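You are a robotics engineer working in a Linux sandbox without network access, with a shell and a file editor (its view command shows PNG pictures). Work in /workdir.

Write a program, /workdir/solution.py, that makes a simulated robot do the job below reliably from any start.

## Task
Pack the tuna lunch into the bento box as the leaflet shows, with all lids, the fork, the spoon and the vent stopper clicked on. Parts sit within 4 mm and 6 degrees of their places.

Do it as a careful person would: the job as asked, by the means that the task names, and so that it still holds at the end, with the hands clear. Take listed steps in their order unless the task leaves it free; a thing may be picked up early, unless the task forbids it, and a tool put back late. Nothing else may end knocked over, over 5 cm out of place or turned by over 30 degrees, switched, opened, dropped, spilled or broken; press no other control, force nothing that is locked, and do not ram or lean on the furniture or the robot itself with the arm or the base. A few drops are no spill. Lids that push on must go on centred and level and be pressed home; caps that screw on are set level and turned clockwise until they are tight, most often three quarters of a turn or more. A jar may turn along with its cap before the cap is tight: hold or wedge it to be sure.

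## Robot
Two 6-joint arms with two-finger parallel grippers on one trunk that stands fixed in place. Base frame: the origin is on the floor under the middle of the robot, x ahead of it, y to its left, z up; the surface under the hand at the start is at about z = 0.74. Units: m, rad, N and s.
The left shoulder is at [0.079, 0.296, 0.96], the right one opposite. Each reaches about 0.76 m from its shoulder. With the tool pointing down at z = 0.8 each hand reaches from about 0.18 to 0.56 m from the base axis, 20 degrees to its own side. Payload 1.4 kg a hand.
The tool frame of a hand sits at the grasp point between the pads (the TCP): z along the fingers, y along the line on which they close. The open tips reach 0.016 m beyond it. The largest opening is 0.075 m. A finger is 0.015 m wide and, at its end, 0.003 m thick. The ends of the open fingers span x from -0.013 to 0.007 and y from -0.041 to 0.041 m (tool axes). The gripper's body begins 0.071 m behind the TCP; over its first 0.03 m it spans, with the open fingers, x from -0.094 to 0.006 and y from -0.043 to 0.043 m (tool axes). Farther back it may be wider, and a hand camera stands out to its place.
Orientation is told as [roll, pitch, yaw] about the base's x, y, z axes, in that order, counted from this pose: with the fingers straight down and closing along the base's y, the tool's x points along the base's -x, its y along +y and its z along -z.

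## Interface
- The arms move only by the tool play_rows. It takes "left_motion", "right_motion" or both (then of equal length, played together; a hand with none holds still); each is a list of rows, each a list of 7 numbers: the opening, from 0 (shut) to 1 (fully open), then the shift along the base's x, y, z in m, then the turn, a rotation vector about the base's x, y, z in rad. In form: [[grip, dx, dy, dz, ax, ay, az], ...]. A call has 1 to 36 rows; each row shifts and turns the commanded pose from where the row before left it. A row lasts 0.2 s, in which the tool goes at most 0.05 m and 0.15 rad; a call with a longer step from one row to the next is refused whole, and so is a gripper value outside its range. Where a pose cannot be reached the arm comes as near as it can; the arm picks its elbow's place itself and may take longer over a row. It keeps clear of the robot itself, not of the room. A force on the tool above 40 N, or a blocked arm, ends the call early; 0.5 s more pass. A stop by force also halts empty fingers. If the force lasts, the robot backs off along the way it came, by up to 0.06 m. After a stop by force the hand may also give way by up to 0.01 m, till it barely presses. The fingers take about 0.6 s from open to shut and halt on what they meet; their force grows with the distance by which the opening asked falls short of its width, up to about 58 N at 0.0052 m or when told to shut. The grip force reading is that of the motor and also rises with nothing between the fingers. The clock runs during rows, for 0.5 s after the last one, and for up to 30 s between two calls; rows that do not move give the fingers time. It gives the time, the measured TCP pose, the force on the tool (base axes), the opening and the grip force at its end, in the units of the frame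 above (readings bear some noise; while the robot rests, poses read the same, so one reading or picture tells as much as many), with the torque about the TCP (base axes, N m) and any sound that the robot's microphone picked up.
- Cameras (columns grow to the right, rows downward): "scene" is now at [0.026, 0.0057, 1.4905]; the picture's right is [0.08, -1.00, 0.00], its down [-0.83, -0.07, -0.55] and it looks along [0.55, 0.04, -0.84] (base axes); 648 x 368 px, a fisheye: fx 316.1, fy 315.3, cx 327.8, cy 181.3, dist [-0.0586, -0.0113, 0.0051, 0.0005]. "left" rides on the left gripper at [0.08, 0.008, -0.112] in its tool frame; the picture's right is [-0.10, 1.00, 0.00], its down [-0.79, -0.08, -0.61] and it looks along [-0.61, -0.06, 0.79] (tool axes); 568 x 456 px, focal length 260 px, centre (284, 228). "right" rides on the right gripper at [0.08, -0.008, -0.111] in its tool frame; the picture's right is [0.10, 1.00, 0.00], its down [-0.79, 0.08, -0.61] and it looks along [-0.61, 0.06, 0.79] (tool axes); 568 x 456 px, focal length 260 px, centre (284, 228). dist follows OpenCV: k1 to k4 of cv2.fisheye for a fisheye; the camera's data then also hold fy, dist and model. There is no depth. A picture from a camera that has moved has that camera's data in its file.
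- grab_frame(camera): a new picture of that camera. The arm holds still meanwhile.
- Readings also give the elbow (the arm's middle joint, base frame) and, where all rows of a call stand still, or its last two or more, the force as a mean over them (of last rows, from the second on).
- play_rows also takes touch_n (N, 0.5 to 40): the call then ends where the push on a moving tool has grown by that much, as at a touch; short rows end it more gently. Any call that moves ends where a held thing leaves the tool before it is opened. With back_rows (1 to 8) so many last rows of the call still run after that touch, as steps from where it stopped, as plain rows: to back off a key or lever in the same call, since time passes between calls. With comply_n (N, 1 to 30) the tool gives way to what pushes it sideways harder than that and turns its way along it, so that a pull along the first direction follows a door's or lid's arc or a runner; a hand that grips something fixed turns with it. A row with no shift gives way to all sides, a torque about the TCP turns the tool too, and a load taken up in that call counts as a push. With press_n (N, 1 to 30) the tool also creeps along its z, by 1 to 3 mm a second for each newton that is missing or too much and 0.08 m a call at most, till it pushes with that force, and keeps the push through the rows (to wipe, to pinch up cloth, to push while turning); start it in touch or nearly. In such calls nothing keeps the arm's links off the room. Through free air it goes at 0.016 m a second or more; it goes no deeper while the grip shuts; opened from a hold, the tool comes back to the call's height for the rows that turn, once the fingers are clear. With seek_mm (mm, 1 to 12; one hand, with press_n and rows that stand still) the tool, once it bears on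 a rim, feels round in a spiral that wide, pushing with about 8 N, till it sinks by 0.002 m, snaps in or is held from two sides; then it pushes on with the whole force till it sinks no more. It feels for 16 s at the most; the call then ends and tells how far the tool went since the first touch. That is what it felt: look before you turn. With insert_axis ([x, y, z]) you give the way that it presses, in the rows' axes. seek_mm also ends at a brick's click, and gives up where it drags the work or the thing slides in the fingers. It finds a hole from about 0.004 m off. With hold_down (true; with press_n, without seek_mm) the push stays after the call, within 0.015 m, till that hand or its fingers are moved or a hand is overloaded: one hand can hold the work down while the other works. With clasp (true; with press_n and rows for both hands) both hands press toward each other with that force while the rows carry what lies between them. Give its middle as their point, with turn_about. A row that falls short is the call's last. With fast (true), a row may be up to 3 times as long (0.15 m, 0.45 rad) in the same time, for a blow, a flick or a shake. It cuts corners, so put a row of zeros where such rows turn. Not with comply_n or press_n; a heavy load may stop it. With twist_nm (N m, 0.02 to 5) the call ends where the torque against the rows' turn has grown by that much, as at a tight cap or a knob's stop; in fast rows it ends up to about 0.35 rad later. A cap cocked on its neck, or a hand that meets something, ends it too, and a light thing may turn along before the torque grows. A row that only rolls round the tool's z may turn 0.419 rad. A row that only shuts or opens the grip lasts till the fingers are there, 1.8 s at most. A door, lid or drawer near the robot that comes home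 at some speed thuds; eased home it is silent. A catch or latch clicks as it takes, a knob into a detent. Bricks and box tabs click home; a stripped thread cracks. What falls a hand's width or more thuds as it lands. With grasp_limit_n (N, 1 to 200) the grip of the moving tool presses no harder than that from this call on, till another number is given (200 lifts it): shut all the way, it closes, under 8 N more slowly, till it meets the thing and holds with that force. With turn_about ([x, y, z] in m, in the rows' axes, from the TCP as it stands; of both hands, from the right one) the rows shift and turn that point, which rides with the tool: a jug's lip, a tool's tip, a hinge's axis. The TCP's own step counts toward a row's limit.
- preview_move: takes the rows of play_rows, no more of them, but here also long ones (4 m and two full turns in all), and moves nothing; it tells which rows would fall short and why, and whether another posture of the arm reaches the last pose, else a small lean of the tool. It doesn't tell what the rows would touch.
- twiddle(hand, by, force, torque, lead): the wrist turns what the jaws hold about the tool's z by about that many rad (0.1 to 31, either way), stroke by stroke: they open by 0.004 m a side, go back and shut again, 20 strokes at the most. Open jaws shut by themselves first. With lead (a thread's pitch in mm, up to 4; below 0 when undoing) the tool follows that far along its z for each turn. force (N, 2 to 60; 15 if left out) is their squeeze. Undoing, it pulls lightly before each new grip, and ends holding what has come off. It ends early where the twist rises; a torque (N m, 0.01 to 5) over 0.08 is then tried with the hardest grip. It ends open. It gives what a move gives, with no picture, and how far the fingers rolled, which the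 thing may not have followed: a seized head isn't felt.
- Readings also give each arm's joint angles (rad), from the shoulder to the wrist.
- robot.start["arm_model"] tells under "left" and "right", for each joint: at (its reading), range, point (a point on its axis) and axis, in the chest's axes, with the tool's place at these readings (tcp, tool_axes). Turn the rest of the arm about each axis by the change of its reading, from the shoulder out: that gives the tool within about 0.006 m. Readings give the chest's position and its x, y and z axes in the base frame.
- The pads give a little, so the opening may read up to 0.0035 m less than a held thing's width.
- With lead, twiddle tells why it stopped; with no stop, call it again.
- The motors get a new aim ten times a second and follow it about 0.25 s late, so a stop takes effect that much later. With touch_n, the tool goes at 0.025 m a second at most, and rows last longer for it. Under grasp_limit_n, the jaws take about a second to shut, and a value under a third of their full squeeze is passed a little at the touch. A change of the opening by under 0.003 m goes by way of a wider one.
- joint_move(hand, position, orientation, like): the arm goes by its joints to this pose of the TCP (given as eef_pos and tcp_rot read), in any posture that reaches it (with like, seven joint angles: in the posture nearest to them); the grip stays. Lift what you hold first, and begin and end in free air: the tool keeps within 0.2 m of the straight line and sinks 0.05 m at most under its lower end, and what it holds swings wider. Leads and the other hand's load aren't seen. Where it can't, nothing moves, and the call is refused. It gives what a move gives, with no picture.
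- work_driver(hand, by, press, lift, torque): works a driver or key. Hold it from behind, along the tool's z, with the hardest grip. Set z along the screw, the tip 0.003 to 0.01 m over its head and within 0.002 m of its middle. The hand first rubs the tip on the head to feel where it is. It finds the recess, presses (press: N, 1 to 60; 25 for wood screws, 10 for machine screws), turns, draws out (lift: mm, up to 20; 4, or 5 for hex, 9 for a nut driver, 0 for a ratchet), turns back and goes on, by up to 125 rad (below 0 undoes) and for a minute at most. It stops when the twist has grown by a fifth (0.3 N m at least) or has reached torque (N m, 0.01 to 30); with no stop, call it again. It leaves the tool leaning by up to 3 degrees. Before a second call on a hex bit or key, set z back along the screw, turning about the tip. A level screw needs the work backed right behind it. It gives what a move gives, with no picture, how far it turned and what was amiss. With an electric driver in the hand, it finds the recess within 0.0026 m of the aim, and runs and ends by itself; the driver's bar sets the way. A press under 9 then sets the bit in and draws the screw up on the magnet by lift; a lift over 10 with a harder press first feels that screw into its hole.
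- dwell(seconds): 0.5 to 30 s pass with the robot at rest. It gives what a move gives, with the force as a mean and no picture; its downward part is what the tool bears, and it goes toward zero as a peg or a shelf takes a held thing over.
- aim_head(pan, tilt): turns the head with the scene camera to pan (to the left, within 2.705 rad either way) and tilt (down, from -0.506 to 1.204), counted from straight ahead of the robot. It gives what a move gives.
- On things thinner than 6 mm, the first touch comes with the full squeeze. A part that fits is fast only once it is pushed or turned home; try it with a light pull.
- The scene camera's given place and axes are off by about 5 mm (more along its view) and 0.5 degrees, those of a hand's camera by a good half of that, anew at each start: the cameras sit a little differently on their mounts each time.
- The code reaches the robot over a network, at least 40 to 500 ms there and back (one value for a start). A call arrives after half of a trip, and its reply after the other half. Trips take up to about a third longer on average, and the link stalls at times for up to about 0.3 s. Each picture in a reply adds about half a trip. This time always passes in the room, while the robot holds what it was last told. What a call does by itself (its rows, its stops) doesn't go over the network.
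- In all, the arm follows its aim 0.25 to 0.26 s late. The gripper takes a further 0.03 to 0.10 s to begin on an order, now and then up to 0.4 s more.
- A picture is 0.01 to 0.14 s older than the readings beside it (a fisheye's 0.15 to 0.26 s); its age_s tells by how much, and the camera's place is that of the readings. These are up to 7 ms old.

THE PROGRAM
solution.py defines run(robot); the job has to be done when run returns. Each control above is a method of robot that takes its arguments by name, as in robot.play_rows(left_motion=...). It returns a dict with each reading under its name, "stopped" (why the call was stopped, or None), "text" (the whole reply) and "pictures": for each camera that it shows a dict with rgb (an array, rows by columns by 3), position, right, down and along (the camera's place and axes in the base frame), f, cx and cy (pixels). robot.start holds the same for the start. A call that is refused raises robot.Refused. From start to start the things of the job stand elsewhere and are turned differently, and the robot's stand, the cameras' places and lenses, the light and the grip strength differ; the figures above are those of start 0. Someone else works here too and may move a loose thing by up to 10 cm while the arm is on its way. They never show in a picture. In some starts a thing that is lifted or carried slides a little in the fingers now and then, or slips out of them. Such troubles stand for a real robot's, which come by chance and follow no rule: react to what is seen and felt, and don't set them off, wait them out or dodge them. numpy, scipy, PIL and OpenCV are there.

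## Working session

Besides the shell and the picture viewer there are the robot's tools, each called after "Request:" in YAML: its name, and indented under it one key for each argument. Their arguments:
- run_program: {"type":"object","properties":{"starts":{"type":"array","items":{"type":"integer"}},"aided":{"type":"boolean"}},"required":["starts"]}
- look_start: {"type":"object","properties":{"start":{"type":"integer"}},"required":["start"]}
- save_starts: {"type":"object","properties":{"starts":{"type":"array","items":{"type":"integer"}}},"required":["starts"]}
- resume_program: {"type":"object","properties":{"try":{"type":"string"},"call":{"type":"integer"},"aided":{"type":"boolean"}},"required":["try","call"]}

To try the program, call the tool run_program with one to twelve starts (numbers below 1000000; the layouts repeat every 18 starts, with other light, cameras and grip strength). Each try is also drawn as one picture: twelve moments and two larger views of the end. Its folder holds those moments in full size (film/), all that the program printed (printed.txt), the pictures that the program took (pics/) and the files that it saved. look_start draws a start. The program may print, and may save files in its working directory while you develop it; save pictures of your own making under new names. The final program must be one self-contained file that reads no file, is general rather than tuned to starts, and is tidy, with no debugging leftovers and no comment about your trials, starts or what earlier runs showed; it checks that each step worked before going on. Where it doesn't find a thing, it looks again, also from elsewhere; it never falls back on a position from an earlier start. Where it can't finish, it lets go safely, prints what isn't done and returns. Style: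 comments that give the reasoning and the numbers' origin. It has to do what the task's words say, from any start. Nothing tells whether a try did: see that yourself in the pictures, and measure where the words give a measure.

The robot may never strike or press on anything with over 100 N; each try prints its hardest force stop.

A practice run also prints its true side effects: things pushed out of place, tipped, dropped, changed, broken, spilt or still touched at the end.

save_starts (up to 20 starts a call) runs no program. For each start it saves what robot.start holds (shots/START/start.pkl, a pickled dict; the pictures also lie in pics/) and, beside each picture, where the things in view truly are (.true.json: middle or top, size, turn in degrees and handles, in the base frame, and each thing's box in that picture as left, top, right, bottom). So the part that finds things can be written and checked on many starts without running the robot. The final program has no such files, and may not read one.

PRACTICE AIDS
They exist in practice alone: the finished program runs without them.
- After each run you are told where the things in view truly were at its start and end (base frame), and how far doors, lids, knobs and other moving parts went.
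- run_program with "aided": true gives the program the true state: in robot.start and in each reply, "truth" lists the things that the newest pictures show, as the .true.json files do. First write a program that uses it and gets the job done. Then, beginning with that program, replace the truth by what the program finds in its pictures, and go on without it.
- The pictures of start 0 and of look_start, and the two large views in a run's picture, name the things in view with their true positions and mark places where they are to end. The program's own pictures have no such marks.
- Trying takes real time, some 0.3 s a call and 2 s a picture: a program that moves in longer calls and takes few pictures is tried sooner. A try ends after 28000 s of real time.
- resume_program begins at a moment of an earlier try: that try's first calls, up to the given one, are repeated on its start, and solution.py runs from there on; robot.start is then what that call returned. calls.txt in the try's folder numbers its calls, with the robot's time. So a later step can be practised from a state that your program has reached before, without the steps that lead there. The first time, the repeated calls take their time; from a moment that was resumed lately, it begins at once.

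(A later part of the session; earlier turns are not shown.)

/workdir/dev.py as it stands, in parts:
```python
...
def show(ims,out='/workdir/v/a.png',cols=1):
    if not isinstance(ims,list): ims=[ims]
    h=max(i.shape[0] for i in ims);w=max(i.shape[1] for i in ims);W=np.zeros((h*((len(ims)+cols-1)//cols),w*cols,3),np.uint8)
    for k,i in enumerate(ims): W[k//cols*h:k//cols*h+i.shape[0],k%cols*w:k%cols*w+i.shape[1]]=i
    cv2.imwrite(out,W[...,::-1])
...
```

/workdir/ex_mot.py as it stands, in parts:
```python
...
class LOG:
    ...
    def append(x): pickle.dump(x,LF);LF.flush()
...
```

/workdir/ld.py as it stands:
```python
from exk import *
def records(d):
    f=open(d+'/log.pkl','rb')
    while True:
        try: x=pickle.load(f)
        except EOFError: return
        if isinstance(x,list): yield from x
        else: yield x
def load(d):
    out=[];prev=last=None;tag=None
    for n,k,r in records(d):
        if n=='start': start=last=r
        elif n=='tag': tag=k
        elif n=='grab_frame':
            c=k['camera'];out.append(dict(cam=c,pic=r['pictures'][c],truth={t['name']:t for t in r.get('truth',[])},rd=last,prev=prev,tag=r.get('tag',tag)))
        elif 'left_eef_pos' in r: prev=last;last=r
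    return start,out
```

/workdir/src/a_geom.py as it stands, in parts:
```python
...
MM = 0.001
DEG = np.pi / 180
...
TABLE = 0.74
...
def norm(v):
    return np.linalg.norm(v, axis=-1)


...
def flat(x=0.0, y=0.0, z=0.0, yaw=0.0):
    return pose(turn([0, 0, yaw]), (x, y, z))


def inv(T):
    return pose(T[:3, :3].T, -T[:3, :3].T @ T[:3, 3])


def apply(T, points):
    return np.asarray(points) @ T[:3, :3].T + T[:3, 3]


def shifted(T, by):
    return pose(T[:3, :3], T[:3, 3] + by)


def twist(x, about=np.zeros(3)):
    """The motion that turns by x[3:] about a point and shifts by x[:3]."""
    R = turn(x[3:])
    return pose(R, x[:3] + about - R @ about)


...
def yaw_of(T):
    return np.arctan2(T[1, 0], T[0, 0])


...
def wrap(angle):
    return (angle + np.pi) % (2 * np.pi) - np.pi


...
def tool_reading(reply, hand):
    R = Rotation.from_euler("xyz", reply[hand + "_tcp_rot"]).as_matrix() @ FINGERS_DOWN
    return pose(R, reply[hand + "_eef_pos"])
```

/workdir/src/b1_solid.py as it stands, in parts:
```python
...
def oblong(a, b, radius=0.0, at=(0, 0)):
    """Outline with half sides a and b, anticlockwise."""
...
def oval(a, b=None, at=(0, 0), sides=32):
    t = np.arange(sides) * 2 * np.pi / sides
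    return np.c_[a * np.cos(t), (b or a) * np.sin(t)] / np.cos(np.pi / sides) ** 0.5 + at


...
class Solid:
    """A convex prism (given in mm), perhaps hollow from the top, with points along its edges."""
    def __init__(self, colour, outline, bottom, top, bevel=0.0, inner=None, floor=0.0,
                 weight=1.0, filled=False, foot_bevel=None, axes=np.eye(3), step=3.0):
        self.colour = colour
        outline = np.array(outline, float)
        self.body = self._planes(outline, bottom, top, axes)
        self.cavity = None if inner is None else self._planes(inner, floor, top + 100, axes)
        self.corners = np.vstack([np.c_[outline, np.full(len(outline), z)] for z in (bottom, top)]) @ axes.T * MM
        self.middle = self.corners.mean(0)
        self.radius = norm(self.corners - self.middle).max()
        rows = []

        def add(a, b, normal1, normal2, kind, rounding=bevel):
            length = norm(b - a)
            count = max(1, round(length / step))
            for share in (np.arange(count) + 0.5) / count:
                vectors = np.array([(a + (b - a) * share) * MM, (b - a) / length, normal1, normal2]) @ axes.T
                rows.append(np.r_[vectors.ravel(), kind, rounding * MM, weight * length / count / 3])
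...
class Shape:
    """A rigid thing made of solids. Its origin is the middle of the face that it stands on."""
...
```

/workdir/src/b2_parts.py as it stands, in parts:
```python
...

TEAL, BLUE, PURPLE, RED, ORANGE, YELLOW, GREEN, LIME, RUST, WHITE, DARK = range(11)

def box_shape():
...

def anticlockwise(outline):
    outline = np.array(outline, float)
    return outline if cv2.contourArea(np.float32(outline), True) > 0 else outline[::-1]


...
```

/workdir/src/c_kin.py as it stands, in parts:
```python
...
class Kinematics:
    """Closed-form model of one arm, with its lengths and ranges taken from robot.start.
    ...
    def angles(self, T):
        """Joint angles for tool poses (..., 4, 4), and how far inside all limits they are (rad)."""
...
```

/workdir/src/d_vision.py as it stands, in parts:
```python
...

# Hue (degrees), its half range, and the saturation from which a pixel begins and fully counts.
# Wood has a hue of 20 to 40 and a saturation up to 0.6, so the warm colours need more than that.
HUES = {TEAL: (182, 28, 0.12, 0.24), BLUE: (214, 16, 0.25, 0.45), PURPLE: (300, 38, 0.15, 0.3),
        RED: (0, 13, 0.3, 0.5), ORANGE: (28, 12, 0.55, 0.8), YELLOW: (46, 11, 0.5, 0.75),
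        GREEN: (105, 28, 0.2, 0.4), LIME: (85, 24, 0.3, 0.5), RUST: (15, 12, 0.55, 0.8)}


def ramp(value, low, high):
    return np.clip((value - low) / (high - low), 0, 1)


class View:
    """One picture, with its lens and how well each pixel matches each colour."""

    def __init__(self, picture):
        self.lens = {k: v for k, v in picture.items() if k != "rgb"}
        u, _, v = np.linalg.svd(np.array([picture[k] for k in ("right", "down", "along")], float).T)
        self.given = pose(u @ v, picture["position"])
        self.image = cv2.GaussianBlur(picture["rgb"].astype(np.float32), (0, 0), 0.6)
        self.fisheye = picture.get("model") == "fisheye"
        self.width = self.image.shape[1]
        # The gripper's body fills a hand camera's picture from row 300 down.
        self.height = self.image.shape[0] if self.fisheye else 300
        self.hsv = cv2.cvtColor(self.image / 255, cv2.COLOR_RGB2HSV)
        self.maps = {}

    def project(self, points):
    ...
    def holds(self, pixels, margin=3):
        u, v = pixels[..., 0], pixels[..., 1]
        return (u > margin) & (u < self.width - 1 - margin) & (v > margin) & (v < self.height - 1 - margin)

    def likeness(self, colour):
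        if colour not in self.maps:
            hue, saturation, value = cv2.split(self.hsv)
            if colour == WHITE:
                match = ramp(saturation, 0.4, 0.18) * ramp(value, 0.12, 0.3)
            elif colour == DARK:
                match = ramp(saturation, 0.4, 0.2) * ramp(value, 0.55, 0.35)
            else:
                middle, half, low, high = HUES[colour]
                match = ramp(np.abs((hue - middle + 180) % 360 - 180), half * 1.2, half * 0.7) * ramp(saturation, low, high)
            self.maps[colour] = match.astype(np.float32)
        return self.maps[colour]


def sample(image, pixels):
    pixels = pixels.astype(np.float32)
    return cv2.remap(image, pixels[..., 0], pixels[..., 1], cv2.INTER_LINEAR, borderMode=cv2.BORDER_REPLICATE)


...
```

```bash
cd /workdir; export OMP_NUM_THREADS=1 OPENBLAS_NUM_THREADS=1; cat > t29.py <<'EOF'
from dev import *
R=[x for x in records('runs/007_start9') if x[0] not in('target','preview')];s=R[0][2];K=Kinematics(s,'left')
n=0;rows=[]
for (t0,_,a),(t,k,r) in zip(R[1:],R[2:]):
    if t.startswith('settle'):
        q=lambda r:K.angles(tool_reading(r,'left'))[0]/DEG;c=lambda r:K.angles(r['cmd'])[0]/DEG
        n+=1;rows.append([c(r)-c(a),q(r)-q(a),c(r)-q(r)])
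        if 0<n<=15: print(t,round(r['time_s']-a['time_s'],1),'dc',c(r)-c(a),'dq',q(r)-q(a),'lag',c(r)-q(r))
rows=np.array(rows)
X=rows[:,0];Y=rows[:,1]
A=np.linalg.lstsq(X,Y,rcond=None)[0];print(A.T,np.std(Y-X@A,0),np.std(Y,0))
print(R[5][2]['left_joint angles'],K.angles(tool_reading(R[5][2],'left'))[0])
EOF
python t29.py
```

```text
settle0 1.0 dc [-0.15 -3.57  1.37  2.6  -0.62  0.45] dq [ 0.   -2.82  1.99  1.89 -0.57  0.66] lag [-0.19 -3.88  0.76  2.92 -0.44  0.09]
settle1 1.0 dc [-0.04 -0.31 -0.94  0.32  0.62 -0.69] dq [-0.02 -0.75 -0.38  0.3   0.19 -0.47] lag [-0.22 -3.44  0.19  2.95 -0.01 -0.12]
settle2 0.9 dc [-0.02  0.89 -0.24  0.02 -0.02  0.43] dq [ 0.03  0.55 -1.09  0.68  0.01  0.27] lag [-0.27 -3.11  1.04  2.29 -0.04  0.04]
settle3 1.0 dc [-0.05 -0.56  1.18 -1.04 -0.03 -0.48] dq [ 0.01 -0.06  1.08 -1.02  0.01 -0.04] lag [-0.33 -3.61  1.14  2.27 -0.08 -0.4 ]
settle4 1.0 dc [-0.06 -0.05 -0.55  0.76 -0.48 -0.12] dq [-0.05  0.01 -0.02  0.15 -0.41 -0.14] lag [-0.35 -3.67  0.62  2.88 -0.15 -0.38]
settle0 1.2 dc [ 0.29 -4.21  1.8   2.49 -0.    0.02] dq [ 0.39 -3.71  2.27  1.72 -0.03  0.03] lag [ 0.09 -4.26  1.33  2.87  0.02 -0.  ]
settle1 1.2 dc [-0.43 -0.05 -0.79  0.38  0.02 -0.02] dq [-0.28 -0.03 -0.27  0.45  0.17 -0.19] lag [-0.06 -4.28  0.81  2.79 -0.13  0.18]
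settle2 1.1 dc [ 0.3  -0.02 -0.2  -0.47 -0.37  0.34] dq [ 0.21  0.04 -0.71  0.13 -0.22  0.05] lag [ 0.04 -4.34  1.31  2.2  -0.28  0.47]
settle3 1.2 dc [-0.35 -0.06  0.83 -0.2   0.52  0.13] dq [-0.21 -0.23  0.75 -0.41  0.42  0.21] lag [-0.11 -4.18  1.38  2.41 -0.18  0.38]
settle4 1.2 dc [ 0.3   0.61 -0.57  0.6  -0.8  -0.41] dq [ 0.18  0.1  -0.23  0.37 -0.54 -0.04] lag [ 0.01 -3.66  1.04  2.64 -0.45  0.02]
settle0 1.3 dc [ 0.15 -3.5   0.97  2.99 -0.31  0.47] dq [-0.14 -3.04  1.8   2.14  0.12  0.18] lag [ 0.32 -3.52  0.14  3.45 -0.52  0.61]
settle1 1.4 dc [ 0.17 -0.01 -1.15  0.46 -0.2   0.14] dq [ 0.11 -0.09 -0.66  0.18 -0.22  0.09] lag [ 0.38 -3.43 -0.35  3.73 -0.5   0.65]
settle2 1.4 dc [ 0.06  0.53 -0.17  0.28  0.02  0.04] dq [ 0.17  0.35 -0.98  0.68  0.04  0.06] lag [ 0.27 -3.25  0.46  3.33 -0.52  0.63]
settle3 1.4 dc [-0.33 -0.71  1.13 -0.79 -0.02 -0.02] dq [-0.12 -0.06  0.82 -0.43 -0.26  0.29] lag [ 0.06 -3.9   0.78  2.96 -0.28  0.33]
settle4 1.3 dc [ 0.01 -0.2  -0.    0.03  0.69 -0.63] dq [ 0.09 -0.1   0.02  0.09  0.25 -0.31] lag [-0.02 -4.    0.76  2.9   0.16  0.02]
[[ 0.67  0.03  0.04  0.04  0.02 -0.02]
 [-0.04  0.7   0.02 -0.18 -0.03  0.17]
 [-0.23 -0.34  0.6  -0.09  0.01 -0.21]
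 [ 0.27  0.08 -0.03  0.84  0.15  0.13]
 [-0.01  0.03  0.05 -0.03  0.54 -0.04]
 [ 0.14  0.02 -0.01  0.05  0.07  0.68]] [0.08 0.24 0.33 0.27 0.18 0.19] [0.21 1.28 0.89 1.08 0.37 0.37]
[0.325, 0.435, 0.0, 2.159, 0.553, 1.569, 0.326] [-0.32  0.44  1.92  0.79 -0.   -0.33]
```

```bash
cd /workdir; export OMP_NUM_THREADS=1 OPENBLAS_NUM_THREADS=1
cat > t30.py <<'EOF'
from dev import *
ims=[]
for st in (4,7,10):
    P=[r['pictures']['scene'] for n,k,r in records(f'runs/006_start{st}') if n=='grab_frame' and k['camera']=='scene']
    v=View(P[0]);xs=np.arange(1.0,0.1,-.002);ys=np.arange(0.9,-0.9,-.002);X,Y=np.meshgrid(xs,ys,indexing='ij')
    W=np.stack([X,Y,0*X+.75],-1);uv=v.project(apply(inv(v.given),W));im=np.clip(sample(v.image,uv),0,255).astype(np.uint8)
    for x in np.arange(.2,1,.1):
        for y in np.arange(-.8,.9,.1): cv2.circle(im,(int(round((.9-y)/.002)),int(round((1-x)/.002))),1,(0,0,0) if abs(y)>.01 else (255,0,0),-1)
    ims.append(cv2.resize(im,None,fx=1.3,fy=1.3))
show(ims[:2])
EOF
python t30.py
```

```text
(no output)
```

View /workdir/v/a.png

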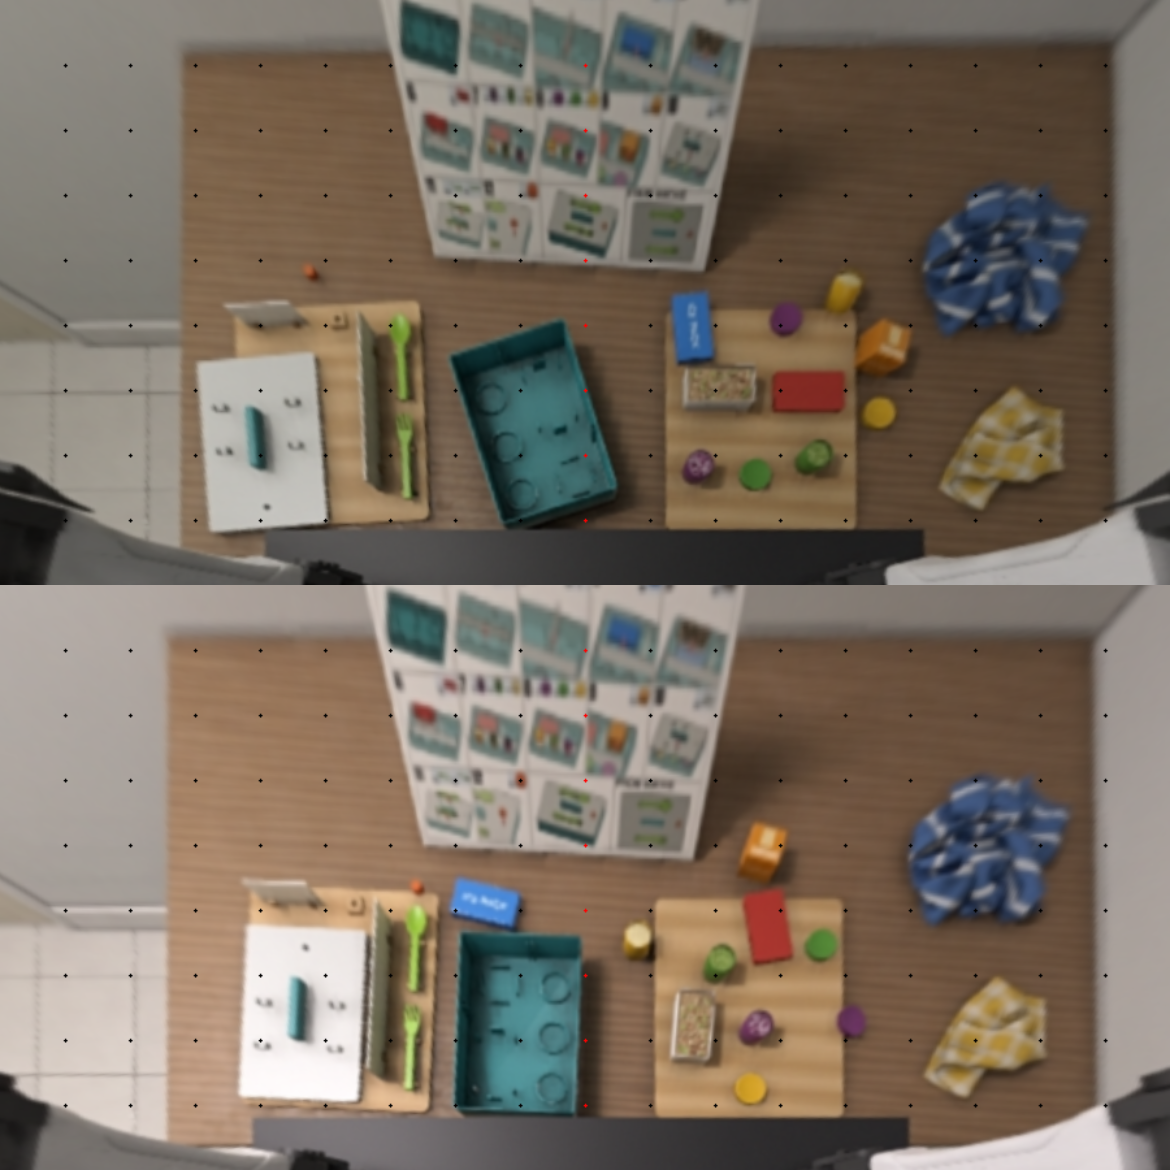

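```bash
cd /workdir; export OMP_NUM_THREADS=1 OPENBLAS_NUM_THREADS=1
python - <<'EOF'
s=open('src/b2_parts.py').read()
s=s.replace("TEAL, BLUE, PURPLE, RED, ORANGE, YELLOW, GREEN, LIME, RUST, WHITE, DARK = range(11)","TEAL, BLUE, PURPLE, RED, ORANGE, YELLOW, GREEN, LIME, RUST, WHITE, DARK, WOOD = range(12)")
s=s.replace('''def anticlockwise(outline):''','''def lid_shape():
    solids = [Solid(WHITE, oblong(130.8, 90.8, 6), 0, 11), Solid(TEAL, oblong(44.7, 6.8, 3.9), 11, 35, 3.4),
              Solid(DARK, oval(4.3, at=(100, 0), sides=16), 10.8, 11.1, weight=2)]
    for x, y in itertools.product((-54, 12), (-55, 55)):
        solids.append(Solid(WHITE, oblong(3.8, 6.7, at=(x, y)), 11, 15.5, step=2))
        solids += [Solid(WHITE, oblong(3.8, 1.1, at=(x, y + side)), 11, 22.5, step=2) for side in (-7.8, 7.8)]
    return Shape(*solids)


def cutlery_shape(*head):
    return Shape(Solid(LIME, oblong(42.4, 6, at=(-22.3, 0)), 0, 8, 1.5), *head, only_outline=True)


def anticlockwise(outline):''')
s+='''

SHAPES = {
    "box": box_shape(),
    "long divider": Shape(Solid(WHITE, oblong(123.6, 1.5), 0, 51.7, 0.3),
                          *[Solid(WHITE, oblong(1.4, 3, at=(30 + s * 3.5, 4.5)), 0, 45.5) for s in (-1, 1)]),
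    "short divider": Shape(Solid(WHITE, oblong(46.6, 1.5), 0, 51.7, 0.3)),
    "ice pack": Shape(Solid(BLUE, oblong(50, 27, 3.6), 0, 15.7, 1.8)),
    "tub": Shape(Solid(WHITE, oblong(50, 27, 5), 0, 31.5, 0, oblong(48.4, 25.4, 3.4), 26, filled=True)),
    "tub lid": Shape(Solid(RED, oblong(52.4, 29.4, 5.6), 0, 9.7)),
    "crackers": Shape(Solid(ORANGE, oblong(25, 25), 0, 43.8, 1)),
    "lid": lid_shape(),
    "spoon": cutlery_shape(Solid(LIME, oval(23.4, 15, at=(41.4, 0)), 6.4, 6.7)),
    "fork": cutlery_shape(Solid(LIME, [(20, -5.8), (32, -11), (40, -11), (40, 11), (32, 11), (20, 5.8)], 5.1, 5.5),
                          *[Solid(LIME, oblong(12.2, 1.55, at=(52.2, y)), 5.1, 5.5) for y in (-9.4, -3.1, 3.1, 9.4)]),
    "stopper": Shape(Solid(RUST, oval(7.8), 5, 16.5, 0.3, step=1.5), Solid(RUST, oval(4, sides=16), 0, 5, step=1.5)),
}
POTS = {"mayonnaise pot": YELLOW, "celery pot": GREEN, "onion pot": PURPLE}
for pot, pot_colour in POTS.items():
    SHAPES[pot] = Shape(Solid(pot_colour, oval(19.7), 0, 39.5, 0, oval(18.6), 34, filled=True, foot_bevel=0.7))
    SHAPES[pot + " lid"] = Shape(Solid(pot_colour, oval(22.75), 0, 9.8))
BOARD = Shape(Solid(WOOD, oblong(168, 145, 10), 0, 10, step=5))
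'''
open('src/b2_parts.py','w').write(s)
EOF
cat >> dev.py <<'EOF'
NAME={'bento box':'box','tuna salad tub':'tub','salad tub lid':'tub lid','cracker pack':'crackers','bento lid':'lid','lunch fork':'fork','lunch spoon':'spoon','vent stopper':'stopper'}
def truths(L): return {NAME.get(t['name'],t['name']):t for t in L}
def tpose(t):
    T=flat(*t['centre'][:2],t['centre'][2]-t['size'][2]/2,t['yaw']*DEG)
    return T@flat(0,-.003) if t['name']=='long divider' else T
EOF
cat > t31.py <<'EOF'
from dev import *
import json
# colour statistics after white balance
def gains(p):
    im=cv2.blur(p['rgb'].astype(np.float32),(5,5))
    if p.get('model')!='fisheye': im=im[310:]
    x=im.reshape(-1,3);x=x[(x.min(1)>15)&(x.max(1)<235)];c=x/x.mean(1,keepdims=True);g=np.ones(3)
    for r in (0.15,0.08): g=np.median(c[np.abs(c-g).max(1)<r],0)
    return g
out={}
for st in range(18):
    s=pickle.load(open(f'shots/{st}/start.pkl','rb'));line=[]
    for c in('scene','left','right'):
        p=s['pictures'][c];g=gains(p);line.append(g)
        for wb in (0,1):
            v=View({**p,'rgb':p['rgb']/(g if wb else 1)})
            T=truths(json.load(open(f'shots/{st}/pics/000_{c}.true.json'))['things'])
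            for n,t in T.items():
                P=apply(inv(v.given),apply(tpose(t),[[0,0,t['size'][2]]]) if n not in('lid','box') else apply(tpose(t),[[0,.035,.008]]));uv=v.project(P)
                if v.holds(uv).all() and c=='scene': out.setdefault((n,wb),[]).append(sample(v.hsv,uv[None])[0,0])
            if c=='scene':
                h=v.hsv.reshape(-1,3);m=(h[:,0]>12)&(h[:,0]<45)&(h[:,1]>.3)&(h[:,2]>.15);out.setdefault(('wood',wb),[]).append(np.median(h[m],0))
    if st<8: print(st,*line)
for (n,wb),a in sorted(out.items()):
    a=np.array(a);a=a[a[:,2]>.25]
    if n in('wood','lid','box','crackers','tub','mayonnaise pot lid','celery pot lid','onion pot lid','ice pack','mayonnaise pot'): print(n.ljust(20),wb,len(a),*np.percentile(a,[10,50,90],axis=0).T)
EOF
python t31.py
```

```text
0 [1.03 1.01 0.95] [1.03 1.01 0.96] [1.05 1.   0.95]
1 [0.96 1.   1.04] [0.99 0.99 1.01] [0.98 0.99 1.03]
2 [1.07 1.01 0.92] [1.05 1.   0.95] [1.04 1.01 0.95]
3 [1.   1.02 0.98] [1.01 1.02 0.98] [0.98 1.01 1.  ]
4 [1.03 1.01 0.96] [1.02 1.01 0.97] [1.02 1.02 0.96]
5 [1.   1.01 0.99] [1.05 1.02 0.93] [1.06 1.01 0.93]
6 [1.03 1.02 0.95] [0.99 1.01 1.01] [1.01 1.01 0.97]
7 [1.04 0.99 0.97] [1.05 1.   0.94] [1.04 1.   0.96]
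box                  0 14 [161.95 179.57 184.3 ] [0.25 0.45 0.5 ] [0.31 0.42 0.58]
box                  1 15 [185.63 186.85 188.09] [0.32 0.48 0.53] [0.28 0.42 0.57]
celery pot lid       0 17 [ 96.24  99.41 103.73] [0.54 0.59 0.61] [0.35 0.44 0.56]
celery pot lid       1 17 [101.34 101.84 103.49] [0.54 0.56 0.58] [0.35 0.43 0.55]
crackers             0 12 [32.8  35.93 37.96] [0.45 0.52 0.68] [0.63 0.72 0.81]
crackers             1 12 [32.27 35.99 39.09] [0.38 0.47 0.67] [0.59 0.71 0.79]
ice pack             0 15 [210.55 212.68 214.74] [0.31 0.51 0.65] [0.34 0.68 0.79]
ice pack             1 15 [213.28 214.27 217.17] [0.38 0.54 0.68] [0.36 0.7  0.82]
lid                  0 11 [ 37.71  63.79 163.96] [0.03 0.05 0.1 ] [0.64 0.81 0.92]
lid                  1 11 [ 85.61 198.84 211.07] [0.01 0.03 0.08] [0.64 0.8  0.94]
mayonnaise pot       0 17 [41.8  45.57 50.05] [0.3  0.34 0.4 ] [0.57 0.67 0.76]
mayonnaise pot       1 17 [45.55 46.51 48.11] [0.27 0.29 0.34] [0.56 0.66 0.74]
mayonnaise pot lid   0 16 [41.35 42.86 45.86] [0.75 0.8  0.83] [0.52 0.6  0.75]
mayonnaise pot lid   1 16 [43.32 43.55 45.17] [0.74 0.78 0.81] [0.5  0.59 0.7 ]
onion pot lid        0 16 [299.9  314.95 319.76] [0.29 0.45 0.51] [0.32 0.36 0.52]
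onion pot lid        1 16 [299.71 303.45 307.27] [0.29 0.45 0.48] [0.3  0.35 0.5 ]
tub                  0 18 [32.84 38.   44.67] [0.33 0.38 0.44] [0.4  0.54 0.64]
tub                  1 18 [33.91 37.86 41.08] [0.3  0.34 0.39] [0.39 0.52 0.63]
wood                 0 18 [27.97 30.8  32.8 ] [0.38 0.42 0.45] [0.41 0.44 0.48]
wood                 1 18 [29.02 29.63 30.61] [0.37 0.38 0.38] [0.4  0.42 0.47]
```

```bash
cd /workdir; export OMP_NUM_THREADS=1 OPENBLAS_NUM_THREADS=1; python - <<'EOF'
s=open('src/d_vision.py').read()
a=s.index('# Hue (degrees)');b=s.index('def ramp')
s=s[:a]+'''# Hue (degrees), its half range, and the saturation from which a pixel begins and fully counts.
# Wood has a hue near 32 and a saturation up to 0.5, so the warm colours need more than that.
HUES = {TEAL: (185, 24, 0.12, 0.24), BLUE: (215, 16, 0.25, 0.45), PURPLE: (303, 34, 0.15, 0.3),
        RED: (0, 12, 0.3, 0.5), ORANGE: (28, 11, 0.55, 0.75), YELLOW: (46, 10, 0.5, 0.7),
        GREEN: (104, 24, 0.2, 0.4), LIME: (85, 22, 0.3, 0.5), RUST: (15, 12, 0.5, 0.72), WOOD: (32, 14, 0.2, 0.3)}


'''+s[b:]
s=s.replace('''class View:
    """One picture, with its lens and how well each pixel matches each colour."""

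    def __init__(self, picture):
''','''def colour_cast(picture):
    """A camera's tint, from what is grey: walls and robot, or the gripper's body in a hand camera."""
    rows = cv2.blur(picture["rgb"].astype(np.float32), (5, 5))[0 if picture.get("model") == "fisheye" else 310:]
    pixels = rows[(rows.min(2) > 15) & (rows.max(2) < 235)]
    tints, cast_ = pixels / pixels.mean(1, keepdims=True), np.ones(3, np.float32)
    for width in (0.15, 0.08):
        near = np.abs(tints - cast_).max(1) < width
        cast_ = np.median(tints[near], axis=0) if near.sum() > 500 else cast_
    return cast_


class View:
    """One picture, with its lens and how well each pixel matches each colour."""

    def __init__(self, picture, tint=np.float32(1)):
''')
s=s.replace('''astype(np.float32), (0, 0), 0.6)''','''astype(np.float32) / tint, (0, 0), 0.6)''')
open('src/d_vision.py','w').write(s)
EOF
cat > t32.py <<'EOF'
from dev import *
P=[r['pictures']['scene'] for n,k,r in records(f'runs/006_start7') if n=='grab_frame' and k['camera']=='scene']
v=View(P[0],colour_cast(P[0]));c=lambda im:cv2.resize(im[90:290,130:550],None,fx=2,fy=2,interpolation=cv2.INTER_CUBIC)
g=lambda m:np.repeat(np.clip(m*255,0,255).astype(np.uint8)[...,None],3,2)
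show([c(np.clip(v.image,0,255).astype(np.uint8)),c(g(v.hsv[...,1]*1.5)),c(g(v.likeness(WHITE))),c(g((v.hsv[...,0]-20)/40))],cols=2)
EOF
python t32.py
```

```text
(no output)
```

View /workdir/v/a.png

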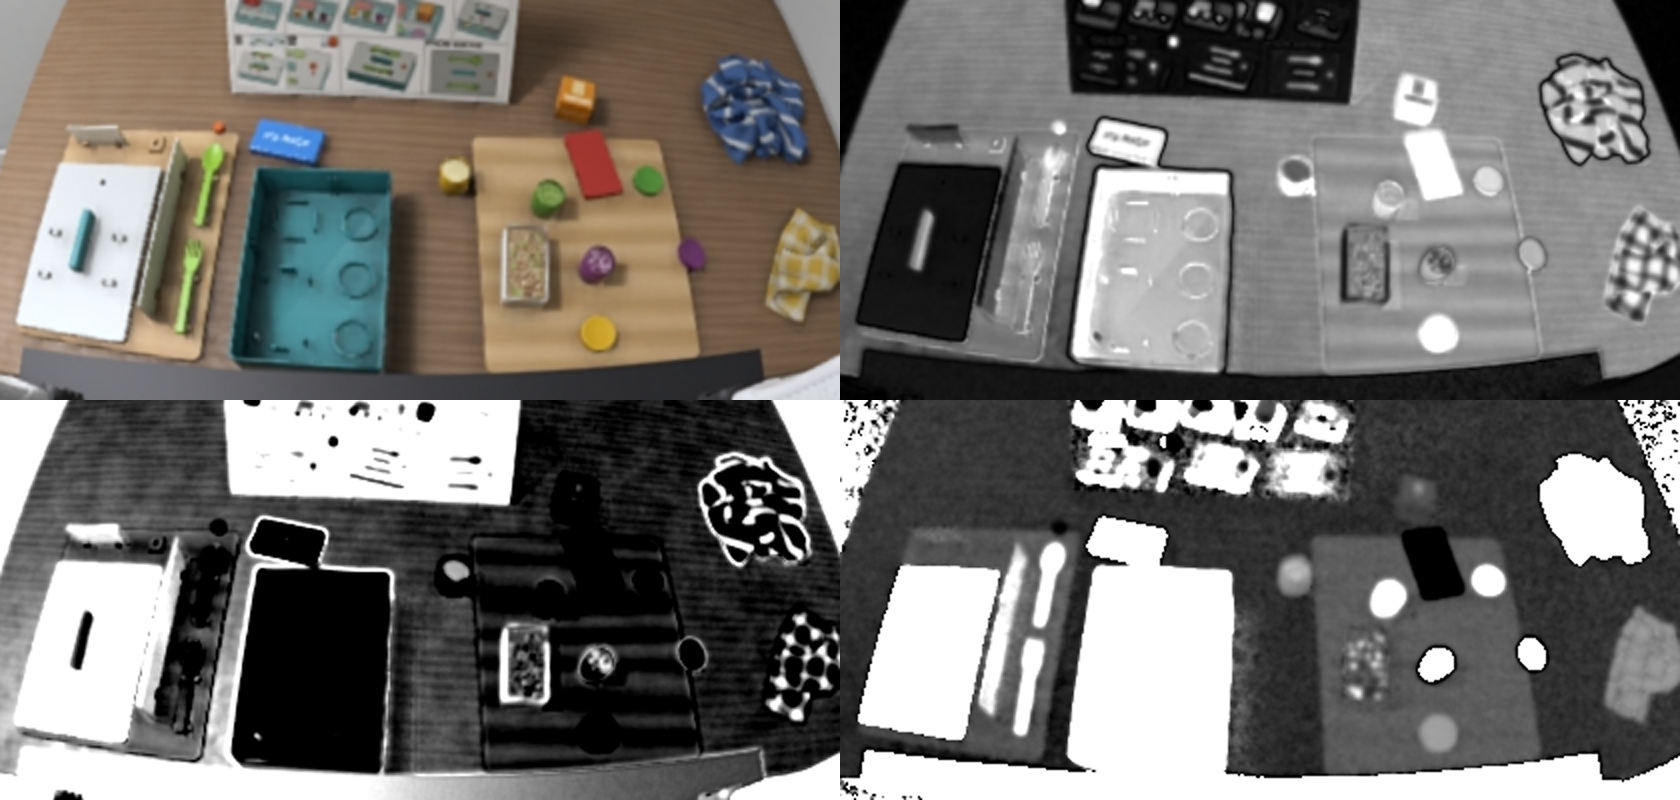

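```bash
cd /workdir; export OMP_NUM_THREADS=1 OPENBLAS_NUM_THREADS=1; python - <<'EOF'
s=open('src/d_vision.py').read()
s=s.replace('''                match = ramp(saturation, 0.4, 0.18) * ramp(value, 0.12, 0.3)
''','''                # In shade a white face takes on the colours around it, but less of the wood's own hue.
                match = ramp(saturation - 0.12 * ramp(hue, 38, 50), 0.36, 0.18) * ramp(value, 0.12, 0.3)
''')
s=s.replace('''            else:
                middle, half, low, high''','''            elif colour == BAMBOO:
                # The boards are 4 degrees of hue yellower than the table, also in shade.
                wood = self.likeness(WOOD)
                hue = cv2.medianBlur(hue, 5) - np.percentile(hue[wood > 0.9], 30)
                match = wood * ramp(hue, 1.2, 3.2) * ramp(hue, 12, 8)
            else:
                middle, half, low, high''')
open('src/d_vision.py','w').write(s)
s=open('src/b2_parts.py').read()
s=s.replace("DARK, WOOD = range(12)","DARK, WOOD, BAMBOO = range(13)").replace("BOARD = Shape(Solid(WOOD","BOARD = Shape(Solid(BAMBOO")
open('src/b2_parts.py','w').write(s)
s=open('src/b1_solid.py').read()
s=s.replace('''        self.middle = self.corners.mean(0)
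''','''        self.filling = np.c_[inner, np.full(len(inner), top)] * MM if filled else None
        self.middle = self.corners.mean(0)
''')
open('src/b1_solid.py','w').write(s)
EOF
cat > src/d2_search.py <<'EOF'


# ---------------------------------------------------------------- seeing: searching a picture for a silhouette

def on_plane(view, camera, pixels, height):
    """Where the rays through these pixels meet a level plane."""
    rays = view.rays(pixels) @ camera[:3, :3].T
    return camera[:3, 3] + rays * ((height - camera[2, 3]) / np.minimum(rays[:, 2], -1e-3))[:, None]


def stencils(view, shape, T, scale):
    """For each colour of a shape its silhouette and a ring around that, with the window's corner."""
    corner = np.floor(view.project(apply(T, shape.corners)).min(0) * scale) - 4
    size = np.ceil(view.project(apply(T, shape.corners)).max(0) * scale) + 5 - corner

    def painted(*bodies):
        canvas = np.zeros(np.int32(size[::-1]), np.uint8)
        for points in bodies:
            hull = cv2.convexHull(np.float32(view.project(apply(T, points)) * scale - corner))
            cv2.fillConvexPoly(canvas, np.int32(hull * 16), 255, cv2.LINE_AA, 4)
        return np.float32(canvas) / 255

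    result = {}
    for colour in {s.colour for s in shape.solids} - {DARK}:
        solids = [s for s in shape.solids if s.colour == colour]
        inside = painted(*[s.corners for s in solids if s.radius > 0.2 * solids[0].radius]) ** 2
        ring = cv2.dilate(inside, cv2.getStructuringElement(cv2.MORPH_ELLIPSE, (7, 7))) - np.sqrt(inside)
        if solids[0].filling is not None and T[:3, 2] @ T[:3, 3] < 0:
            inside *= 1 - 0.9 * painted(solids[0].filling) ** 4
        result[colour] = inside / inside.sum(), np.maximum(ring, 0) / np.maximum(ring, 0).sum()
    return result, corner


class Search:
    """Looks for things by their colour and silhouette in one picture."""

    PAD = 200

    def __init__(self, view, camera):
        self.view, self.camera, self.maps = view, camera, {}
        self.scale = 1.0 if view.fisheye else 0.5

    def _map(self, colour):
        if colour not in self.maps:
            match = self.view.likeness(colour)[:self.view.height]
            if self.scale != 1:
                match = cv2.GaussianBlur(match, (0, 0), 0.8)[::2, ::2]
            self.maps[colour] = np.pad(match, self.PAD)
        return self.maps[colour]

    def match(self, shape, T, reach):
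        """Slide a silhouette by up to `reach` pixels; gives the best score and the pose that goes with it."""
        seen = inv(self.camera) @ T
        pixels = self.view.project(apply(seen, shape.corners)) * self.scale
        limit = np.array([self.view.width, self.view.height]) * self.scale
        if (pixels < reach + 6 - self.PAD).any() or (pixels > limit + self.PAD - reach - 6).any():
            return 0.0, T
        masks, corner = stencils(self.view, shape, seen, self.scale)
        u, v = np.int32(corner) + self.PAD - reach
        total = 0
        for colour, (inside, ring) in masks.items():
            window = np.s_[v:v + len(ring) + 2 * reach, u:u + ring.shape[1] + 2 * reach]
            total += cv2.matchTemplate(self._map(colour)[window], inside - ring, cv2.TM_CCORR) / len(masks)
        _, score, _, at = cv2.minMaxLoc(total)
        middle = apply(T, shape.middle)
        pixel = self.view.project(apply(seen, shape.middle)) + (np.array(at) - reach) / self.scale
        return score, shifted(T, on_plane(self.view, self.camera, [pixel], middle[2])[0] - middle)

    def find(self, shape, stances, yaws, allowed, height=TABLE + 0.005, count=3):
        """The best few (score, pose) for a thing lying in one of these stances, at places that are allowed."""
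        step = 36
        grid = np.stack(np.meshgrid(np.arange(step / 2, self.view.width * self.scale, step),
                                    np.arange(step / 2, self.view.height * self.scale, step)), -1).reshape(-1, 2)
        colour = min(s.colour for s in shape.solids)  # the most telling of its colours
        present = cv2.dilate(cv2.blur(self._map(colour), (3, 3)), np.ones((step + 6, step + 6), np.uint8))
        grid = grid[present[np.int32(grid[:, 1]) + self.PAD, np.int32(grid[:, 0]) + self.PAD] > 0.35]
        found = []
        for place in on_plane(self.view, self.camera, grid / self.scale, height) if len(grid) else []:
            if allowed(place, 0.07):
                for stance in stances:
                    tried = [self.match(shape, flat(*place, yaw) @ stance, step // 2 + 2)
                             for yaw in (yaws if stance[2, 2] ** 2 > 0.5 else np.arange(12) * np.pi / 6)]
                    found += sorted(tried, key=lambda t: -t[0])[:2]
        best = []
        for score, T in sorted(found, key=lambda t: -t[0]):
            if score > 0.1 and len(best) < 2 * count and allowed(T[:3, 3], 0) and all(
                    norm((T - other)[:3, 3]) > 0.02 or abs(T[2, 2] - other[2, 2]) > 0.5 for _, other in best):
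                for width in (6 * DEG, 2 * DEG) if len(yaws) > 1 else (0,):
                    score, T = max((self.match(shape, twist(np.r_[0, 0, 0, 0, 0, a], apply(T, shape.middle)) @ T, 4)
                                    for a in {-width, 0, width}), key=lambda t: t[0])
                best.append((score, T))
        return sorted(best, key=lambda t: -t[0])[:count]
EOF
git mv 2>/dev/null; mv src/d_vision.py src/d1_vision.py
cat > t33.py <<'EOF'
from dev import *
import json
def scenes():
    for st in (4,7,10):
        R=[r for n,k,r in records(f'runs/006_start{st}') if n=='grab_frame' and k['camera']=='scene'];yield 'p%d'%st,R[0]['pictures']['scene'],truths(R[0]['truth'])
    for st in map(int,sys.argv[1:]):
        s=pickle.load(open(f'shots/{st}/start.pkl','rb'));yield st,s['pictures']['scene'],truths(json.load(open(f'shots/{st}/pics/000_scene.true.json'))['things'])
allowed=lambda p,m:p[0]>0.15-m and min(norm(p[:2]-[.08,s*.296]) for s in(-1,1))<0.72+m
TURNS={'box':2,'lid':2,'long divider':2,'short divider':2,'ice pack':2,'tub':2,'tub lid':2,'crackers':4,'spoon':1,'fork':1}
for st,p,T in scenes():
    v=View(p,colour_cast(p));S=Search(v,v.given);line=[];t0=time.time()
    for n,sh in [*SHAPES.items(),('board',BOARD)]:
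        k=TURNS.get(n,2 if n=='board' else 24);F=S.find(sh,[np.eye(4)],np.arange(0,2*np.pi/k-.01,np.pi/12),allowed)
        if n in T:
            e=[norm((f[1]-tpose(T[n]))[:2,3])*1000 for f in F];i=int(np.argmin(e)) if e else -1
            if i>=0 and e[i]<25: dy=wrap((yaw_of(F[i][1])-T[n]['yaw']*DEG)*k)/k/DEG;line.append('%s%s %.2f/%.2f e%.0f%s'%(n[:3]+('L' if n.endswith(' lid') else ''),'!'*i,F[i][0],max([f[0] for j,f in enumerate(F) if e[j]>25]+[0]),e[i],' y%.0f'%dy if k<24 else ''))
            else: line.append(n+' MISS')
        else: line.append(n[:7]+'? '+' '.join('%.2f(%.2f,%.2f,%.0f)'%(f[0],*f[1][:2,3],yaw_of(f[1])/DEG) for f in F[:1+2*(n=='board')]))
    print(st,'%.1fs'%(time.time()-t0),' | '.join(line))
EOF
python t33.py 3 5 15 9
```

```text
p4 8.3s box!! 0.65/0.00 e8 y-10 | lon! 0.76/0.64 e7 y-1 | sho 0.72/0.70 e6 y1 | ice 0.86/0.43 e12 y1 | tub 0.65/0.52 e13 y0 | tubL 0.86/0.51 e14 y2 | cra! 0.63/0.00 e9 y5 | lid 0.69/0.26 e10 y1 | spo 0.82/0.57 e7 y-1 | for! 0.59/0.79 e7 y1 | stopper? 0.47(0.57,0.42,0) | may! 0.76/0.78 e11 | mayL 0.86/0.76 e7 | celery pot MISS | celL 0.82/0.20 e12 | oni! 0.59/0.75 e18 | oniL 0.77/0.57 e11 | board? 0.53(0.35,-0.27,0) 0.46(0.33,-0.28,92) 0.43(0.35,-0.34,-2)
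p7 9.3s box 0.93/0.00 e5 y0 | lon 0.53/0.52 e11 y1 | sho! 0.57/0.59 e12 y3 | ice 0.84/0.42 e10 y-1 | tub 0.56/0.43 e6 y1 | tubL!! 0.86/0.00 e5 y1 | cra 0.55/0.00 e13 y-0 | lid 0.54/0.25 e13 y1 | spo 0.79/0.50 e11 y1 | for! 0.51/0.75 e10 y1 | stopper? 0.43(0.53,0.26,0) | may! 0.50/0.74 e11 | mayL 0.85/0.32 e7 | cel! 0.44/0.73 e10 | celL 0.72/0.39 e8 | oni! 0.57/0.75 e6 | oniL 0.69/0.57 e5 | board? 0.69(0.35,-0.25,0) 0.52(0.28,-0.27,96) 0.51(0.29,-0.24,88)
p10 7.8s box 0.93/0.60 e4 y1 | lon 0.77/0.63 e4 y-1 | sho!! 0.69/0.71 e10 y-1 | ice 0.88/0.42 e7 y3 | tub 0.69/0.50 e12 y2 | tubL 0.84/0.00 e8 y-1 | cra 0.60/0.00 e4 y-1 | lid 0.62/0.26 e7 y0 | spo 0.84/0.61 e11 y-1 | for! 0.62/0.80 e6 y1 | stopper? 0.34(0.44,-0.37,0) | may! 0.48/0.77 e7 | mayL 0.86/0.27 e8 | cel! 0.76/0.76 e7 | celL 0.81/0.75 e6 | oni! 0.61/0.77 e11 | oniL 0.76/0.57 e9 | board? 0.53(0.33,-0.26,88) 0.51(0.36,-0.29,114) 0.49(0.36,-0.26,0)
3 8.9s box 0.95/0.53 e7 y0 | lon 0.82/0.67 e0 y0 | sho 0.78/0.73 e5 y-2 | ice!! 0.22/0.53 e12 y-6 | tub 0.67/0.56 e1 y1 | tubL 0.85/0.00 e4 y0 | crackers MISS | lid 0.76/0.26 e6 y0 | spo 0.82/0.78 e1 y0 | for 0.81/0.79 e2 y0 | stopper? 0.28(0.45,-0.28,0) | may! 0.58/0.63 e5 | mayL 0.70/0.36 e5 | cel! 0.64/0.76 e5 | celL 0.78/0.62 e3 | oni! 0.72/0.77 e4 | oniL 0.83/0.61 e1 | board? 0.65(0.37,-0.25,90) 0.58(0.37,-0.28,90) 0.58(0.34,-0.26,101)
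5 8.8s box 0.92/0.00 e3 y-1 | lon 0.73/0.58 e10 y-1 | short divider MISS | ice pack MISS | tub MISS | tubL 0.58/0.00 e15 y0 | cra 0.52/0.29 e6 y0 | lid MISS | spo 0.81/0.00 e10 y-1 | fork MISS | stopper? 0.28(0.37,-0.14,0) | may 0.54/0.22 e7 | mayonnaise pot lid MISS | cel! 0.47/0.70 e11 | celL 0.79/0.40 e9 | oni! 0.48/0.62 e6 | oniL 0.72/0.45 e10 | board? 0.56(0.35,-0.07,-2) 0.55(0.35,-0.07,-2) 0.53(0.37,-0.10,88)
15 12.7s box 0.93/0.00 e2 y0 | lon 0.65/0.48 e8 y0 | sho 0.69/0.60 e15 y0 | ice 0.85/0.45 e3 y0 | tub 0.53/0.52 e3 y-1 | tubL 0.82/0.00 e0 y0 | cra 0.62/0.00 e8 y-6 | lid! 0.56/0.00 e10 y0 | spo 0.85/0.76 e9 y0 | for! 0.79/0.80 e8 y0 | stopper? 0.45(0.55,0.23,0) | may! 0.62/0.64 e8 | mayL 0.67/0.53 e2 | cel! 0.50/0.77 e10 | celL 0.79/0.44 e5 | oni! 0.56/0.66 e5 | oniL 0.69/0.54 e1 | board? 0.55(0.35,-0.24,0) 0.50(0.33,-0.25,90) 0.46(0.32,-0.26,97)
9 8.4s box 0.95/0.54 e12 y1 | lon 0.51/0.50 e8 y0 | sho 0.70/0.55 e11 y2 | ice pack MISS | tub 0.62/0.51 e2 y-1 | tubL 0.20/0.18 e2 y49 | crackers MISS | lid 0.55/0.27 e10 y2 | spo! 0.84/0.00 e8 y0 | fork MISS | stopper? 0.37(0.47,-0.19,0) | may! 0.62/0.72 e10 | mayL 0.85/0.53 e8 | cel! 0.60/0.78 e5 | celL 0.79/0.57 e4 | oni! 0.64/0.77 e3 | oniL 0.87/0.63 e7 | board? 0.49(0.42,-0.09,43) 0.48(0.45,-0.11,-6) 0.45(0.45,-0.08,-4)
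```

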